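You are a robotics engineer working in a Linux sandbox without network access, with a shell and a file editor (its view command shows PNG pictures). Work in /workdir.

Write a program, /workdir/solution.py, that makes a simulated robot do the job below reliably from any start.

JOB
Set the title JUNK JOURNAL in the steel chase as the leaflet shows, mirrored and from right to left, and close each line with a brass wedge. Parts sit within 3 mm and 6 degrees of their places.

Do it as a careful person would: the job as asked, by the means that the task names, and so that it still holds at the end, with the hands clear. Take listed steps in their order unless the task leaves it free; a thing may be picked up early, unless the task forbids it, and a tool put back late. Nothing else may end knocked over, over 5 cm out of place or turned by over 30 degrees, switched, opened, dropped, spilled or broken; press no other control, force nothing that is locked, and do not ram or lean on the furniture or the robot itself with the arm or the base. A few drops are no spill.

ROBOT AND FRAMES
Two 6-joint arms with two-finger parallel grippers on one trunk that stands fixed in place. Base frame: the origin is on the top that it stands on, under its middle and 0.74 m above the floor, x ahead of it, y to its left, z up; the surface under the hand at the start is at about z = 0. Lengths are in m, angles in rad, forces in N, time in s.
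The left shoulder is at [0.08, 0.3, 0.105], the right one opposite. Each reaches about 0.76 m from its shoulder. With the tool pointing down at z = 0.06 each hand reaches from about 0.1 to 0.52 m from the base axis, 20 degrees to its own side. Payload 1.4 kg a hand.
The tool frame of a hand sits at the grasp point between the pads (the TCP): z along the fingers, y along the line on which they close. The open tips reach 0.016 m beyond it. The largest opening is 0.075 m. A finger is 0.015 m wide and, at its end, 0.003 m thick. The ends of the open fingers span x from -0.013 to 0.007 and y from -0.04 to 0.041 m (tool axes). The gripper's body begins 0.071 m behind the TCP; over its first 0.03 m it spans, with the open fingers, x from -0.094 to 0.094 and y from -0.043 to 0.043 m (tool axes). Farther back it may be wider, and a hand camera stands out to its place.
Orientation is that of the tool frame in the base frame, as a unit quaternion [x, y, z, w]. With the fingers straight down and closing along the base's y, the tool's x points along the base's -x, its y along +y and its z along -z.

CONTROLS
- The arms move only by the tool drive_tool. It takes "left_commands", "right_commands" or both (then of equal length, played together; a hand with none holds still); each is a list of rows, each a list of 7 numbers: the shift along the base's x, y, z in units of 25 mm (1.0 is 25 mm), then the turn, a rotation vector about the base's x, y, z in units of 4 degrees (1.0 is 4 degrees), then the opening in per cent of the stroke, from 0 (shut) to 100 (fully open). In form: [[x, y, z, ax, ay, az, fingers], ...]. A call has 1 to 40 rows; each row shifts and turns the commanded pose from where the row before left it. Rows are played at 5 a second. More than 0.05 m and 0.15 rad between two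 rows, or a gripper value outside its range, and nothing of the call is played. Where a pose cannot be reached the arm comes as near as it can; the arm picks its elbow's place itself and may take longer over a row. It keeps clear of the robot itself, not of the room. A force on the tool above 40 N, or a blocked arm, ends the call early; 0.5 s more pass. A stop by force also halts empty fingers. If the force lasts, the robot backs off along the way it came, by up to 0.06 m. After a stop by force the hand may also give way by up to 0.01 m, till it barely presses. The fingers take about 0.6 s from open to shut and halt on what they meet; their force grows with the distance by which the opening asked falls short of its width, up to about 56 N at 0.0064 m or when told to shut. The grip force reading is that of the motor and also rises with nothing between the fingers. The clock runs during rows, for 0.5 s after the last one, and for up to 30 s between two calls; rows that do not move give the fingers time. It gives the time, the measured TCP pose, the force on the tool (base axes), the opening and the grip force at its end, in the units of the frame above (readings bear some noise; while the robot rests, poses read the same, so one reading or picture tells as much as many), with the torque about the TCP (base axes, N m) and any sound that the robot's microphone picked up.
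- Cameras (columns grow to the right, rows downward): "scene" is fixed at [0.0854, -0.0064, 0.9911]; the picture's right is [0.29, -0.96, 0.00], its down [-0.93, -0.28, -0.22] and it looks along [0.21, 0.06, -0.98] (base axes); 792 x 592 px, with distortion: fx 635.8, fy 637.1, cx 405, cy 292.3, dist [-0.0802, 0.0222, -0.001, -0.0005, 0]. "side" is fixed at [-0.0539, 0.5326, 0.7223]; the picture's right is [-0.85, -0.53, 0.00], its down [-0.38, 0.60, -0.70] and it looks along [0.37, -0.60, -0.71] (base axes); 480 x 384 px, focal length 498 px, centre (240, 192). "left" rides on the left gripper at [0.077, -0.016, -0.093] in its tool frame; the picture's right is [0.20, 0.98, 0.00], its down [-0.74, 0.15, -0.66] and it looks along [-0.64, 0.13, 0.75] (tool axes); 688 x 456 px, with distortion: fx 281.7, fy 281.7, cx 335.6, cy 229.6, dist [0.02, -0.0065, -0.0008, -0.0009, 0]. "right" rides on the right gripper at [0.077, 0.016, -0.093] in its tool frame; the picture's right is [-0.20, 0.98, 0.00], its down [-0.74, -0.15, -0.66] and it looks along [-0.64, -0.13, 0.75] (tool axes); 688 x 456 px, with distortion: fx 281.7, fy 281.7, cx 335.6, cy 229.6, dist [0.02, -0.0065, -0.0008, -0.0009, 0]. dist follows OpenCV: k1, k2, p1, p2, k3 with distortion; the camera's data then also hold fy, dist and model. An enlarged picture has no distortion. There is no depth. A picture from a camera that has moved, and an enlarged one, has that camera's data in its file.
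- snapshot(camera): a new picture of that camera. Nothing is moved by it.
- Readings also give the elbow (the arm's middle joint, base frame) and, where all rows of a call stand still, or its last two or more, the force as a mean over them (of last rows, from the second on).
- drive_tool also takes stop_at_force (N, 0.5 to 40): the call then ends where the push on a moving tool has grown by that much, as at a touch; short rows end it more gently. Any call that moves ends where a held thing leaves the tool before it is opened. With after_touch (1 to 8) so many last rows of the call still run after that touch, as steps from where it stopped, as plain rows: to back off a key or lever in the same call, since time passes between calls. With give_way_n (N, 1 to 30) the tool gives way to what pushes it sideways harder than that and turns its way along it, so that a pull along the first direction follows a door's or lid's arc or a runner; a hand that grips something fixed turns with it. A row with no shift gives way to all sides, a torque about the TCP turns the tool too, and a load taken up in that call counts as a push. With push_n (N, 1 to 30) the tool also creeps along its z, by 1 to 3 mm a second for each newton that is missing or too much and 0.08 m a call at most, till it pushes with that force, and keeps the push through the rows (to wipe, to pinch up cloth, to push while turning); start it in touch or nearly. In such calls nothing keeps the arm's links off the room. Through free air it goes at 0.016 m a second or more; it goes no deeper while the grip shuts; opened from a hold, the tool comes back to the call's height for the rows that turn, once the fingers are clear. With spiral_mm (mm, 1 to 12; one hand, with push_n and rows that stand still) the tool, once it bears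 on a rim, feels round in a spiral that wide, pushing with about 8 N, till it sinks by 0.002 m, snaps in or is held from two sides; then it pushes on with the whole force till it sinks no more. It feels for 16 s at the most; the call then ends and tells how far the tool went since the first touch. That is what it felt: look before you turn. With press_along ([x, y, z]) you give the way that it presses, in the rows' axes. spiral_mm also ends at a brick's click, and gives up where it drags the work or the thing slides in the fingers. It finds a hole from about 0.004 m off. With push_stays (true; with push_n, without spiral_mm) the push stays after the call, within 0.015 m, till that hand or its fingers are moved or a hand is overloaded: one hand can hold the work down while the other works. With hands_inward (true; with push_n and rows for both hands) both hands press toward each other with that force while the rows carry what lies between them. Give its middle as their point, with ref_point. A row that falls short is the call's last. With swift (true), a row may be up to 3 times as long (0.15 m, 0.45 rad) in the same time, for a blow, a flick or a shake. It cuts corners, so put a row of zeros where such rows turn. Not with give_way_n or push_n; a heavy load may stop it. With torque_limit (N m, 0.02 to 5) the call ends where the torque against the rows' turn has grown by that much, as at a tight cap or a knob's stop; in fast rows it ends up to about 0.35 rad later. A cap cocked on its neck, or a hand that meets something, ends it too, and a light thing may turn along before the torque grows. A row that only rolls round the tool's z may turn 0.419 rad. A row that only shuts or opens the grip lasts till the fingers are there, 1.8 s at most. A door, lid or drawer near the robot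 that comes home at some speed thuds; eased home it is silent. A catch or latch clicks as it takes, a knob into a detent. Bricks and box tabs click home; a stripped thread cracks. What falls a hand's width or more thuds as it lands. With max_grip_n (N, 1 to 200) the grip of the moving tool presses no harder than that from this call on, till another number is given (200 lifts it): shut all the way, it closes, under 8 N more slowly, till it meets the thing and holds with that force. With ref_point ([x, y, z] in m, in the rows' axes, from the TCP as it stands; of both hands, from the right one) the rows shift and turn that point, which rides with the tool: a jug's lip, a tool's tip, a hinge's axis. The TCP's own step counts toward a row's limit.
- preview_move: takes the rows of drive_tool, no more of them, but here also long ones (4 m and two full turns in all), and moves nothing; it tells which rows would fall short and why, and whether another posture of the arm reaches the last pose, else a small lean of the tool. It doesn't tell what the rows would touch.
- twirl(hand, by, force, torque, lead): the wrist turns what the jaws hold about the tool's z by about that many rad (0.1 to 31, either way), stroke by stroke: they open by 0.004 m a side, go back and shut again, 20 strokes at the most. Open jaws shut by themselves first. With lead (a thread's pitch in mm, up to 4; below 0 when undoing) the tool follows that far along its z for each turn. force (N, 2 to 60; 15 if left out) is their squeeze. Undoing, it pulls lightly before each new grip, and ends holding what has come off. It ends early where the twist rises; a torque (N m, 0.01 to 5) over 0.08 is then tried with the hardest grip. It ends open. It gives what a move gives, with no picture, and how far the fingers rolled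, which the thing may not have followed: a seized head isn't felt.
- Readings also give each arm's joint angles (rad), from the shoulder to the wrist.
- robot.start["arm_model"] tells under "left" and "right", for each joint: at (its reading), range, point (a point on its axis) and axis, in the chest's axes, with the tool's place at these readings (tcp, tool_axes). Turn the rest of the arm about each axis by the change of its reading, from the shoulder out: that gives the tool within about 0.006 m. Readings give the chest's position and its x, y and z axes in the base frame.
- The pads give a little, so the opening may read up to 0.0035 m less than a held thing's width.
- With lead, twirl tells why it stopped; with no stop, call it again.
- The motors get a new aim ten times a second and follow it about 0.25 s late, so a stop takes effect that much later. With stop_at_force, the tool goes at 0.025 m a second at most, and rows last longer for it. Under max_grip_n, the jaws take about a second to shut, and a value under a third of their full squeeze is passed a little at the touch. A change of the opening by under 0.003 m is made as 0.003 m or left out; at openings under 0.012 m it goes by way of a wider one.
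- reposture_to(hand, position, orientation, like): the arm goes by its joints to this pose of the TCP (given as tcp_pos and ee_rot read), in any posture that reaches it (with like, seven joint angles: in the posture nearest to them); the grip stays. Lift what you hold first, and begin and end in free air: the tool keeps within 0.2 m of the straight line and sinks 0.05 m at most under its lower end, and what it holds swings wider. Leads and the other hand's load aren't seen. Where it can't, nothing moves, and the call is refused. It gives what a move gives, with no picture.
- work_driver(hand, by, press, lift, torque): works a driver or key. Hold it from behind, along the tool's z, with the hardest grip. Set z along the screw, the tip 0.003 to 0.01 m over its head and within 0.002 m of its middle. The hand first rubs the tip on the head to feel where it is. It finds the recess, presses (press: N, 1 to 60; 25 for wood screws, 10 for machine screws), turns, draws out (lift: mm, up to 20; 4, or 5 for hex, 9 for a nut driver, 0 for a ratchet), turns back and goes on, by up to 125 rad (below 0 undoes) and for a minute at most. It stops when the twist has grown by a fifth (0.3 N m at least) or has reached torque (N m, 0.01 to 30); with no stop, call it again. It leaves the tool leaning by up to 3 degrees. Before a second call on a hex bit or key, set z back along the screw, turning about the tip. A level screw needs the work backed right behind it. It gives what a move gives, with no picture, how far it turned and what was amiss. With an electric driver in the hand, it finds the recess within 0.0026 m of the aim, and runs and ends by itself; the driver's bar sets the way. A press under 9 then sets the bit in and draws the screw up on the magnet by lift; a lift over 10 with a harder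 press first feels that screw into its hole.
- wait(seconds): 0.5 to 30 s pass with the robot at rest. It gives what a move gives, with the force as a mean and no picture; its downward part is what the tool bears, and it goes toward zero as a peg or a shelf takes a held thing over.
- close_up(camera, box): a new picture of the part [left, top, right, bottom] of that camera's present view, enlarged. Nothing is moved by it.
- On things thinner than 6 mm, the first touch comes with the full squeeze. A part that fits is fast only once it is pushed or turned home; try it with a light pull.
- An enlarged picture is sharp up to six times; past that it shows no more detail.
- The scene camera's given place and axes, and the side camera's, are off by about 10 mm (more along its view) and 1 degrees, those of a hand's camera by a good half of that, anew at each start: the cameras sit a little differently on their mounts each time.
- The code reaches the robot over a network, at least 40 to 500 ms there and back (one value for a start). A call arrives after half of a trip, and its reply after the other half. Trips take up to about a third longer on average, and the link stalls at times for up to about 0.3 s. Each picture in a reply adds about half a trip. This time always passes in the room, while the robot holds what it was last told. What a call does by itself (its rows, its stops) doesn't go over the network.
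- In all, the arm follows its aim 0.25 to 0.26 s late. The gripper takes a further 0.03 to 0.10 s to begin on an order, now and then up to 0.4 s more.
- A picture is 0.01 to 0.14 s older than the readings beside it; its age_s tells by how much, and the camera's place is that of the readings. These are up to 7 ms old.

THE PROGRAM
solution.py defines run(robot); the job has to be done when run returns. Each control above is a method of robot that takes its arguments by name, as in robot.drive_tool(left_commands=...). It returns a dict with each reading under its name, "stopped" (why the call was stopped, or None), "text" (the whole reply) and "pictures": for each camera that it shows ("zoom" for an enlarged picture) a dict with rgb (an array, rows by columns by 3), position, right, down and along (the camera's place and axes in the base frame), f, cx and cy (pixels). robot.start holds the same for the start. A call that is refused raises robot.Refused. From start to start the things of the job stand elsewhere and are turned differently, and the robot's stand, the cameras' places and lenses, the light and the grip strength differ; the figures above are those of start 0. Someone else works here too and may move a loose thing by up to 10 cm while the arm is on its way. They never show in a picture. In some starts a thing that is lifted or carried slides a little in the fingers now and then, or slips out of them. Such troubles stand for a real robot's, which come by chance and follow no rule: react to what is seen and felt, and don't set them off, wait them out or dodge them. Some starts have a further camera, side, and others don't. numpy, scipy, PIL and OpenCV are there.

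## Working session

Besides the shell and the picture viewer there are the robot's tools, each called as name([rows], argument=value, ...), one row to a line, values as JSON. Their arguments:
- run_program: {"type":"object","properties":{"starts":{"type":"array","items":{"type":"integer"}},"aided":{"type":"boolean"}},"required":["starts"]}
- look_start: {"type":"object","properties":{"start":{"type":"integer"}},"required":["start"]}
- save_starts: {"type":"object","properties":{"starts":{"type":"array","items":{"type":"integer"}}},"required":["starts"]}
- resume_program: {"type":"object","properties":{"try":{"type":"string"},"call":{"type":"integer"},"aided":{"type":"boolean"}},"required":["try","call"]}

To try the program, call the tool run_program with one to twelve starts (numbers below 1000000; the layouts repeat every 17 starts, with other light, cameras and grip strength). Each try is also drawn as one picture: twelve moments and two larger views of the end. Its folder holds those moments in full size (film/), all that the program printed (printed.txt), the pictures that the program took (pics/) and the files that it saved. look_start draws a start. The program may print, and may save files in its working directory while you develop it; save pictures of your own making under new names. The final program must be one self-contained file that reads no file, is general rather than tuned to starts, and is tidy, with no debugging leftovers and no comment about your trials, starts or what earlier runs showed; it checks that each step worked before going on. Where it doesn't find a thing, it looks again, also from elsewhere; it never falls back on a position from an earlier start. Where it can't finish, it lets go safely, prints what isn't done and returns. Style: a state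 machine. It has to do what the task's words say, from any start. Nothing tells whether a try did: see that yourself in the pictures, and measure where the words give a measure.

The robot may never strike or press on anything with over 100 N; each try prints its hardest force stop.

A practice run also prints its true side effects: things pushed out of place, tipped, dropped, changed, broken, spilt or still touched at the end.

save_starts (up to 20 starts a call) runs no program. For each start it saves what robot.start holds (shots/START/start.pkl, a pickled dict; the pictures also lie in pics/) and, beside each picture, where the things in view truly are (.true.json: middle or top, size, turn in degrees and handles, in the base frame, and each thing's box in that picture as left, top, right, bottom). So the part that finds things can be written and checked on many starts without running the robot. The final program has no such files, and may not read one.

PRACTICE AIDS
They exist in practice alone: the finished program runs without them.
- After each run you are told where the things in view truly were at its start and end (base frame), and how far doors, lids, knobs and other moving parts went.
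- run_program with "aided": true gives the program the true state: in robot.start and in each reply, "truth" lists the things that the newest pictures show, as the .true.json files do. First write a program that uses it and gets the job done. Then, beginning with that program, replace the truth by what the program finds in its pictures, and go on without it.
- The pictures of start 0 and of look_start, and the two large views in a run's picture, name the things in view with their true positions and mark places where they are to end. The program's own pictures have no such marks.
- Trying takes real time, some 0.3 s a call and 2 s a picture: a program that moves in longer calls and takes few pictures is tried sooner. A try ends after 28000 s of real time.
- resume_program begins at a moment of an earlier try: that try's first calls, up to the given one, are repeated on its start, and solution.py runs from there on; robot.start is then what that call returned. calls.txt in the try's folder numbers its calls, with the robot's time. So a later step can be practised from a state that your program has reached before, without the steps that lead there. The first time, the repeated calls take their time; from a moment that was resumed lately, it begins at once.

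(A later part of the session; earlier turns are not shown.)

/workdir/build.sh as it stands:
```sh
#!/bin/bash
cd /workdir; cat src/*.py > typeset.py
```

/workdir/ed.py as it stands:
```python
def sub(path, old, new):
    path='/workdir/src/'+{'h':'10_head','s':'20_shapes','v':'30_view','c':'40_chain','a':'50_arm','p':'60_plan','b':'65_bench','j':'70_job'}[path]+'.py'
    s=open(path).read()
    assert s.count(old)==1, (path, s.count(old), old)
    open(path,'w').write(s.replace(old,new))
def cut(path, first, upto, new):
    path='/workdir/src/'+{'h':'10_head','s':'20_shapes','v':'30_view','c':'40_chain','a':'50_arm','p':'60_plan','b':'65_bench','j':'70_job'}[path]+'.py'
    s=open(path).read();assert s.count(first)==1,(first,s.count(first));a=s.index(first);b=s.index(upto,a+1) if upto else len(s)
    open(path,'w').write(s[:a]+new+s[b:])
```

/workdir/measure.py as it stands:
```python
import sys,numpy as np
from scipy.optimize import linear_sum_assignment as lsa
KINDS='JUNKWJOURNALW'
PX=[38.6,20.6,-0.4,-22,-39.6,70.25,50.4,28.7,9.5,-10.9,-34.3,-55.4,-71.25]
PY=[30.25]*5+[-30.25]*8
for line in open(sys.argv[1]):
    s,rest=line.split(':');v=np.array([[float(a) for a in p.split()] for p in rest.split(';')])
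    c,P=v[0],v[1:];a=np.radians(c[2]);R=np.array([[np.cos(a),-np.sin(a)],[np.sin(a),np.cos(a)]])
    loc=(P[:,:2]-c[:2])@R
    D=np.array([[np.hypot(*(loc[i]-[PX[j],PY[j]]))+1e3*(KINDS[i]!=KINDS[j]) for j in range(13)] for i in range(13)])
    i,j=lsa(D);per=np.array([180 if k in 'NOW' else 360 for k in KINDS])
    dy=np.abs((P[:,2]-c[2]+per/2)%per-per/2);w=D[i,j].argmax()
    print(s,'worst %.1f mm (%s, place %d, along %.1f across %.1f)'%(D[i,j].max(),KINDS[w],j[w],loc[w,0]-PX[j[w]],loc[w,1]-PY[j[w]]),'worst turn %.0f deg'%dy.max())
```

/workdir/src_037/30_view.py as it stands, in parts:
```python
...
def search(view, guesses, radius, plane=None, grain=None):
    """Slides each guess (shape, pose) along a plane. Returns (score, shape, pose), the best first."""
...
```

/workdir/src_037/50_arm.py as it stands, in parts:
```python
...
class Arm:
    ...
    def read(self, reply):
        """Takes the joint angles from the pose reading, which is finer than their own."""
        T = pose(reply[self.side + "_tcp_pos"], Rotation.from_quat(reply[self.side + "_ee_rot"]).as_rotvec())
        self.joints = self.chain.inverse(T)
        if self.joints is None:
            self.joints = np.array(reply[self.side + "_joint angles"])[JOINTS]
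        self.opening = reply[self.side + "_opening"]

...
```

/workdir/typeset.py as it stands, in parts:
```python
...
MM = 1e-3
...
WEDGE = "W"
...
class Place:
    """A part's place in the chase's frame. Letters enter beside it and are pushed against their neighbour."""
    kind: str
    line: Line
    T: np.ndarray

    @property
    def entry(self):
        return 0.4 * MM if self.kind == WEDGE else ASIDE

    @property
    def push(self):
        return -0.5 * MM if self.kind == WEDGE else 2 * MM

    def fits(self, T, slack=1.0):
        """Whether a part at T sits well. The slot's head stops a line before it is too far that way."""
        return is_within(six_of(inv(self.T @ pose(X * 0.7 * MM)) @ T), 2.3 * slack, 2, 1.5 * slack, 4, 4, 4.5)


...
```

View /workdir/start0/pics/000_scene.png

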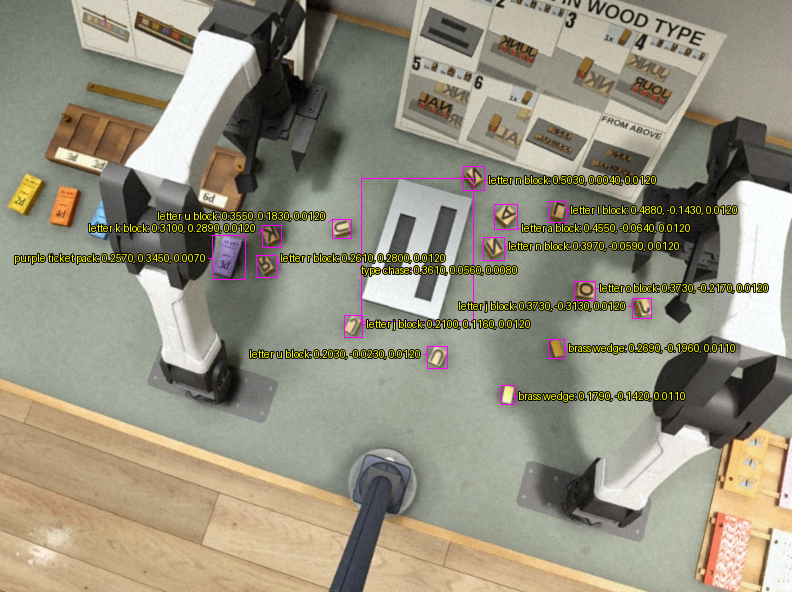

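```bash
cd /workdir; cat layout.py | head -60; ls pics | head -100; ls runs | head -30
```

```text
import pickle, json, numpy as np, cv2, glob
def things(s):
    out={}
    for f in glob.glob(f'shots/{s}/pics/*.true.json'):
        for x in json.load(open(f))['things']:
            out[(x['name'],tuple(x['centre']))]=x
    return list(out.values())
if __name__=='__main__':
  ims=[]
  for s in range(17):
    im=np.full((340,660,3),255,np.uint8)
    P=lambda x,y:(int(280-y*450),int(320-x*450))
    for y in (.3,-.3): cv2.circle(im,P(.06,y),15,(0,0,0),2)
    cv2.circle(im,P(0,0),20,(0,0,0),1)
    T=things(s)
    n=0
    for x in T:
        c=np.array(x['centre'][:2]);a=np.radians(x['yaw']);R=np.array([[np.cos(a),-np.sin(a)],[np.sin(a),np.cos(a)]])
        q=[c+R@(np.array(x['size'][:2])*k/2) for k in [(1,1),(1,-1),(-1,-1),(-1,1)]]
        cv2.polylines(im,[np.array([P(*v) for v in q])],True,(0,0,0))
        if 'letter' in x['name'] or 'wedge' in x['name']:
            n+=1
            cv2.putText(im,x['name'].split()[1][0].upper(),P(*(c+[0,-.015])),0,.45,(255,0,0),1)
        if x['tilt']: print(s,x)
    print(s,n,set(x['name'] for x in T if 'letter' not in x['name']))
    cv2.putText(im,str(s),(10,30),0,1,(0,0,255),2)
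    cv2.rectangle(im,(0,0),(659,339),(0,0,0))
    ims.append(im)
  ims.append(np.zeros_like(ims[0]))
  cv2.imwrite('pics/layouts.png',np.vstack([np.hstack(ims[r*3:r*3+3]) for r in range(6)]))
a.png
b.png
layouts.png
leaf.png
ov.png
ov1.png
parts.png
survey0.png
survey1.png
survey2.png
002_start1
003_start0
004_start5
005_start5
007_start5
008_start22
009_start22
010_start22
010_start42
011_start5
012_start5
013_start0
013_start5
014_start5
015_start5
016_start5
017_start0
017_start5
018_start0
018_start2
018_start5
018_start6
019_start102
019_start103
019_start105
019_start106
019_start107
019_start108
020_start110
020_start111
```

```bash
cd /workdir; python - <<'EOF'
import glob,re,numpy as np
np.set_printoptions(precision=1,suppress=True,linewidth=200)
E={}
for run in sorted(glob.glob('runs/03[1-6]_start*')):
    try: L=[l for l in open(run+'/log.txt') if 'INSPECTED' in l]
    except: continue
    if not L: continue
    p=re.findall(r'([A-Z])\[([^\]]*)\]',L[-1])
    if len(p)<13: continue
    v=[(k,np.array(s.split(),float)) for k,s in p]
    d={k:e for k,e in v}
    E[run[5:]]=np.array([d[k] for k in 'RALK']+[v[-1][1]])
A=np.array(list(E.values()))
print(len(A))
for i,k in enumerate('RALKW'):
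    print(k,'along',np.percentile(A[:,i,0],[0,5,50,95,100]),'across',np.percentile(A[:,i,1],[0,50,100]),'dist max',np.sort(np.hypot(A[:,i,0],A[:,i,1]))[-4:])
EOF
cat > e036.txt <<'EOF'
182:353 62 -77;340 -14 -77;387 48 -77;382 68 -77;377 90 -77;373 107 -77;391 31 -77;336 5 103;330 26 -77;326 45 -77;322 64 -77;316 87 -77;311 108 -77;307 124 -77
190:353 -95 -91;382 -135 -91;323 -124 -91;383 -96 89;384 -75 -91;385 -56 -92;321 -165 -91;322 -145 89;383 -117 -91;323 -105 -91;323 -85 89;324 -61 -91;324 -39 -92;325 -23 88
191:390 -335 -99;413 -378 -99;416 -361 -99;419 -340 81;422 -319 -99;371 -260 80;349 -400 -99;352 -381 -99;355 -359 -99;358 -341 -99;361 -321 -99;365 -298 -99;368 -277 -99;425 -301 79
192:368 -1 -88;340 -73 -88;398 -22 -88;338 7 -88;397 22 -89;396 40 92;399 -40 -88;340 -53 -88;339 -32 -88;338 -13 -88;398 -1 92;337 30 -88;336 51 -88;335 67 -88
193:450 -19 89;482 51 89;481 10 89;481 -29 89;420 -40 89;420 -58 89;421 20 89;481 32 89;421 2 89;480 -9 89;421 -19 -91;480 -52 89;480 -73 89;480 -89 -90
194:378 -246 -89;409 -285 -89;408 -267 -89;408 -246 -89;407 -225 -89;346 -176 -90;349 -317 -89;348 -298 91;348 -276 -89;348 -257 -89;348 -237 91;347 -214 -89;346 -193 -89;407 -206 91
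195:332 -27 -89;304 -99 -89;303 -58 -89;362 -27 -89;362 -6 -89;301 44 -89;363 -66 -89;303 -79 91;363 -48 -89;303 -39 -89;302 -19 -89;301 4 -89;301 26 -88;361 12 93
196:381 -413 -88;412 -451 -88;411 -433 -88;351 -404 -89;410 -391 -88;349 -343 93;353 -485 -88;352 -465 -88;352 -444 -88;351 -425 -88;411 -412 92;350 -380 -88;349 -359 -86;410 -373 -89
EOF
python measure.py e036.txt
```

```text
49
R along [0.8 0.9 1.4 1.6 1.7] across [-0.8 -0.1  0.7] dist max [1.7 1.7 1.7 1.7]
A along [0.5 0.7 1.7 2.1 2.1] across [-0.6 -0.2  0.7] dist max [2.1 2.1 2.1 2.2]
L along [0.1 0.5 1.7 2.3 2.4] across [-0.6 -0.1  0.8] dist max [2.3 2.3 2.4 2.4]
K along [-1.  -0.4  1.2  1.5  1.5] across [-1.  -0.4  0.6] dist max [1.5 1.6 1.6 1.6]
W along [-0.8 -0.6  0.7  2.5  2.8] across [-1.  -0.3  0.9] dist max [2.5 2.6 2.6 2.8]
182 worst 2.0 mm (N, place 9, along 2.0 across 0.5) worst turn 0 deg
190 worst 1.5 mm (K, place 3, along 1.5 across 0.4) worst turn 1 deg
191 worst 1.7 mm (N, place 9, along 1.6 across -0.6) worst turn 2 deg
192 worst 2.3 mm (L, place 11, along 2.3 across 0.1) worst turn 1 deg
193 worst 2.1 mm (L, place 11, along 1.9 across -0.7) worst turn 1 deg
194 worst 2.0 mm (L, place 11, along 1.8 across -0.8) worst turn 1 deg
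195 worst 2.8 mm (A, place 10, along 2.8 across -0.2) worst turn 2 deg
196 worst 1.5 mm (R, place 8, along 1.4 across -0.2) worst turn 2 deg
```

```bash
cd /workdir; python - <<'EOF'
import glob,re,numpy as np
for run in sorted(glob.glob('runs/03[1-6]_start*')):
    try: T=open(run+'/log.txt').read().split('\n')
    except: continue
    L=[l for l in T if 'INSPECTED' in l]
    if not L: continue
    p=re.findall(r'([A-Z])\[([^\]]*)\]',L[-1])
    if len(p)<13: continue
    w=np.array(p[-1][1].split(),float)
    if p[-1][0]=='W' and w[0]>1.7:
        print(run,p[-2:],)
        i=max(k for k,l in enumerate(T) if '== line_up 12' in l or '== grasp 12' in l)
        for l in T[i:]:
            if re.search(r'seating|==|seat W|PRINT',l): print('    ',l[:130])
EOF
```

```text
runs/032_start154 [('L', ' 2.3  0.  -0.1'), ('W', ' 2.2 -0.5  0.2')]
     1186.7 == line_up 12 left cpu 119 call 702
     1195.0 seating [-70.9 -30.2  17.1   0.3   0.3   0.3] aim [-71.  -30.4  19.5]
     1195.0 == lower 12 left cpu 120 call 704
     1199.6 seating [-73.1 -30.    9.    0.3   0.5   0.1] aim [-71.8 -30.4   7. ]
     1199.6 == slide_home 12 left cpu 120 call 706
     1204.0 seating [-71.7 -30.6   7.3   0.3   0.3   0.1] aim [-71.8 -30.4   6.2]
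     1204.0 == release 12 left cpu 120 call 708
     1208.1    seat W [ 2.5 -0.1  0.8] 0.85/0.42
     1208.1 == inspect None left cpu 120 call 711
     1216.9    seat W [ 1.3 -0.3  1.9] 0.88/0.68
     1216.9    seat W [ 0.9 -0.5  0.2] 0.97/0.62
     1222.7    seat W [ 3.   0.2 -0.1] 1.00/0.33
     1222.7    seat W [ 2.3  0.4 -1.3] 0.86/0.42
     1228.8    seat W [ 2.1 -1.5 -0.2] 0.94/0.50
     1228.8    seat W [ 2.2 -1.5  4. ] 0.81/0.42
     1234.8    seat W [ 1.8  0.  -0.2] 0.80/0.54
     1234.8    seat W None 0.75/0.08
     1234.8 == choose None left cpu 123 call 730
     1234.8 == finish None left cpu 123 call 730
     1244.2 PRINT Both lines are set and wedged.
runs/033_start165 [('L', '2.1 0.4 0.1'), ('W', '2.  0.5 0.2')]
     1690.5 == line_up 12 right cpu 299 call 1010
     1697.8 seating [-72.1 -32.1  22.3   0.2   0.2   0.2] aim [-71.  -30.5  19.5]
     1701.6 seating [-73.8 -28.5  25.4   0.7   0.6   0.3] aim [-71.  -30.5  19.5]
     1705.7 seating [-71.3 -31.   20.5   0.1   0.2   0.3] aim [-71.  -30.5  19.5]
     1705.7 == lower 12 right cpu 300 call 1016
     1710.5 seating [-71.  -29.6   9.3   0.3   0.3  -0.1] aim [-71.8 -30.5   7. ]
     1710.5 == release 12 right cpu 300 call 1018
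     1714.4    seat W None 1.00/0.25
     1714.4 == inspect None right cpu 300 call 1021
     1733.5    seat W [-0.6  0.4 -0.4] 1.00/1.00
     1733.5    seat W None 0.75/0.57
     1737.7    seat W None 0.70/0.65
     1737.7    seat W [2.3 0.1 0.1] 0.91/0.65
     1744.2    seat W None 0.70/0.87
     1744.2    seat W None 0.70/0.34
     1748.5    seat W [-0.7  0.1  0.4] 0.85/0.89
     1748.5    seat W [1.7 1.  0.3] 0.92/0.64
     1748.5 == choose None left cpu 304 call 1041
     1748.5 == finish None left cpu 304 call 1041
     1762.5 PRINT Both lines are set and wedged.
runs/033_start170 [('L', '2.2 0.8 0.5'), ('W', ' 2.6  0.2 -0. ')]
     1068.3 == line_up 12 right cpu 90 call 506
     1076.8 seating [-72.8 -31.5  16.9  -0.5   0.4   0.5] aim [-71.  -30.6  19.5]
     1081.5 seating [-72.  -30.8  17.9  -0.3   0.4   0.1] aim [-71.  -30.6  19.5]
     1081.5 == lower 12 right cpu 90 call 510
     1087.3 seating [-70.7 -30.5   9.5   0.3   0.    0. ] aim [-71.8 -30.6   7. ]
     1087.3 == slide_home 12 right cpu 90 call 512
     1092.3 seating [-70.8 -30.6   9.6   0.1  -0.4  -0.2] aim [-71.8 -30.6   6.2]
     1097.3 seating [-70.6 -30.5   9.7   0.2  -0.4  -0. ] aim [-71.8 -30.6   5.5]
     1097.3 == release 12 right cpu 91 call 516
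     1102.5    seat W None 0.60/0.60
     1102.5 == inspect None right cpu 91 call 519
     1127.7    seat W [-0.4  0.9  1. ] 0.89/0.70
     1127.7    seat W [ 2.6  0.  -0. ] 0.95/0.56
     1133.7    seat W None 0.66/0.88
     1133.7    seat W None 1.00/0.21
     1142.2    seat W [-0.2  0.1  1.6] 0.88/0.68
     1142.2    seat W [ 2.6  0.2 -0. ] 0.82/0.63
     1148.5    seat W None 0.74/0.65
     1148.5    seat W [3.2 0.3 0.5] 0.92/0.54
     1148.5 == choose None left cpu 94 call 540
     1148.5 == finish None left cpu 94 call 540
     1164.6 PRINT Both lines are set and wedged.
runs/033_start171 [('L', ' 2.3 -0.2  0.2'), ('W', ' 2.8  0.1 -0.3')]
      940.6 == line_up 12 left cpu 105 call 525
      949.1 seating [-70.9 -32.4  15.8   0.3  -0.1  -0. ] aim [-71.  -30.4  19.5]
      953.3 seating [-70.4 -30.5  18.    0.1  -0.1   0.2] aim [-71.  -30.4  19.5]
      953.3 == lower 12 left cpu 105 call 529
      958.1 seating [-70.6 -29.9   7.3   0.1   0.    0.2] aim [-71.8 -30.4   7. ]
      958.1 == release 12 left cpu 106 call 531
      961.9    seat W [3.5 1.  0.6] 0.81/0.40
      961.9 == inspect None left cpu 106 call 534
      970.7    seat W [ 0.2 -0.3  0.6] 0.93/0.74
      970.7    seat W [ 2.   0.1 -0. ] 0.92/0.57
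      976.4    seat W [ 1.8  0.2 -0.3] 1.00/0.33
      976.4    seat W [ 3.5  0.8 -0.6] 0.90/0.41
      982.6    seat W [ 0.7 -1.4  0.1] 0.93/0.65
      982.6    seat W [ 2.8 -0.8 -0.3] 0.94/0.41
      988.6    seat W [ 0.5 -0.1  0.2] 0.82/0.65
      988.6    seat W None 0.00/0.00
      988.6 == choose None left cpu 110 call 553
      988.6 == finish None left cpu 110 call 553
      999.5 PRINT Both lines are set and wedged.
runs/035_start175 [('L', ' 2.3 -0.6  0.1'), ('W', ' 2.1 -0.5  1. ')]
     1910.3 == line_up 12 right cpu 226 call 874
     1920.5 seating [-72.9 -28.7  17.7  -0.2  -0.3   0.3] aim [-71.  -30.5  19.5]
     1925.8 seating [-71.7 -29.5  15.8  -0.1   0.1  -0.1] aim [-71.  -30.5  19.5]
     1930.6 seating [-71.4 -30.7  17.5  -0.3   0.2  -0.1] aim [-71.  -30.5  19.5]
     1930.6 == lower 12 right cpu 227 call 880
     1936.3 seating [-73.  -30.1   8.4   0.1   0.3  -0.2] aim [-71.8 -30.5   7. ]
     1936.3 == slide_home 12 right cpu 227 call 882
     1941.3 seating [-72.5 -29.9  10.8   0.2   0.2  -0.1] aim [-71.8 -30.5   6.2]
     1946.4 seating [-71.8 -30.4   7.7  -0.   -0.   -0. ] aim [-71.8 -30.5   5.5]
     1946.4 == release 12 right cpu 227 call 886
     1951.5    seat W [ 2.3 -0.5  0.2] 0.90/0.42
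     1951.5 == inspect None right cpu 228 call 889
     1962.2    seat W [ 1.  -1.   0.3] 0.98/0.66
     1962.2    seat W [ 2.1 -0.7  2. ] 0.89/0.64
     1969.9    seat W [ 1.1 -0.6 -0.2] 0.91/0.55
     1969.9    seat W [ 2.2 -0.3  0.1] 1.00/0.46
     1977.9    seat W [ 0.4 -1.6  0.1] 0.96/0.86
     1977.9    seat W [ 1.8 -1.   1.9] 0.78/0.63
     1985.5    seat W [ 0.1 -0.   0. ] 0.97/0.64
     1985.5    seat W [ 2.  -0.4  0. ] 0.86/0.50
     1985.5 == choose None right cpu 231 call 908
     1985.5 == finish None right cpu 231 call 908
     1995.0 PRINT Both lines are set and wedged.
runs/036_start192 [('N', ' 1.8  0.  -0. '), ('W', ' 2.5 -0.4  0.2')]
     1491.4 == line_up 12 right cpu 192 call 775
     1501.3 seating [-72.1 -31.4  18.7  -0.5  -0.    0.1] aim [-71.  -30.5  19.5]
     1505.8 seating [-72.  -30.1  18.9  -0.2   0.3  -0. ] aim [-71.  -30.5  19.5]
     1505.8 == lower 12 right cpu 193 call 779
     1511.2 seating [-73.  -30.3  10.6   0.2   0.4   0.1] aim [-71.8 -30.5   7. ]
     1511.2 == slide_home 12 right cpu 193 call 781
     1515.9 seating [-73.7 -30.4   8.4   0.1   0.4   0.1] aim [-71.8 -30.5   6.2]
     1520.6 seating [-72.  -30.4   8.6   0.    0.2  -0. ] aim [-71.8 -30.5   5.5]
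     1520.6 == release 12 right cpu 193 call 785
     1525.3    seat W [ 0.5  0.2 -0.6] 1.00/0.28
     1525.3 == inspect None right cpu 194 call 788
     1533.3    seat W [ 0.2 -1.4 -0.7] 0.95/0.63
     1533.3    seat W [ 2.6 -0.6  0.4] 0.87/0.64
     1540.4    seat W [ 0.6 -0.8 -0.8] 0.90/0.55
     1540.4    seat W [ 3.5 -0.2 -0.9] 0.95/0.46
     1549.0    seat W [-0.3 -2.  -0. ] 0.90/0.66
     1549.0    seat W [ 2.3 -1.   0.3] 0.96/0.63
     1556.0    seat W [-0.3  0.1 -1.3] 0.85/0.59
     1556.0    seat W [1.7 0.  0.2] 0.78/0.43
     1556.0 == choose None right cpu 198 call 805
     1556.0 == finish None right cpu 198 call 805
     1564.8 PRINT Both lines are set and wedged.
runs/036_start193 [('L', '2.  0.2 0.1'), ('W', ' 2.5  0.7 -0.1')]
     1586.7 == line_up 12 right cpu 314 call 968
     1593.8 seating [-75.  -30.1  17.2   0.4   0.2  -0.2] aim [-71.  -29.9  19.5]
     1597.8 seating [-72.2 -27.7  15.    0.6   0.2  -0.1] aim [-71.  -29.9  19.5]
     1602.1 seating [-71.9 -29.   17.9   0.3   0.4   0.1] aim [-71.  -29.9  19.5]
     1605.9 seating [-71.1 -30.3  19.2  -0.1   0.1   0. ] aim [-71.  -29.9  19.5]
     1605.9 == lower 12 right cpu 315 call 976
     1610.7 seating [-72.7 -29.7   7.8  -0.   -0.    0.2] aim [-71.8 -29.9   7. ]
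     1610.7 == release 12 right cpu 315 call 978
     1614.6    seat W None 0.69/0.54
     1614.6 == inspect None right cpu 315 call 981
     1620.3    seat W [0.9 0.1 1.1] 0.81/0.68
     1620.3    seat W [ 2.6 -0.4 -0.5] 0.83/0.63
     1626.2    seat W [1.  1.1 0.4] 0.94/0.64
     1626.2    seat W [ 2.5  1.3 -0. ] 0.96/0.56
     1632.5    seat W [0.  0.4 0.7] 0.85/0.70
     1632.5    seat W None 0.73/0.73
     1639.9    seat W [0.7 1.1 0.7] 0.96/0.85
     1639.9    seat W [ 2.   0.7 -0.1] 0.79/0.66
     1639.9 == choose None right cpu 320 call 1000
     1639.9 == finish None right cpu 320 call 1000
     1649.4 PRINT Both lines are set and wedged.
```

```bash
cd /workdir; python - <<'EOF'
from ed import *
sub('p','''return -0.5 * MM if self.kind == WEDGE else 2 * MM''','''return -0.5 * MM if self.kind == WEDGE else 1.3 * MM''')
sub('p','''Letters enter beside it and are pushed against their neighbour."""''','''Letters enter beside it and are slid up to their neighbour."""''')
EOF
./build.sh; python lint.py; awk 'length>110' typeset.py; diff typeset.py solution_037.py; cp solution_dev.py solution.py; cat solution.py
```

```text
unused arg outline eye
undefined set()
842c842
<     """A part's place in the chase's frame. Letters enter beside it and are slid up to their neighbour."""
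---
>     """A part's place in the chase's frame. Letters enter beside it and are pushed against their neighbour."""
853c853
<         return -0.5 * MM if self.kind == WEDGE else 1.3 * MM
---
>         return -0.5 * MM if self.kind == WEDGE else 2 * MM
import sys; sys.path.insert(0,'/workdir')
from wrap import run
```

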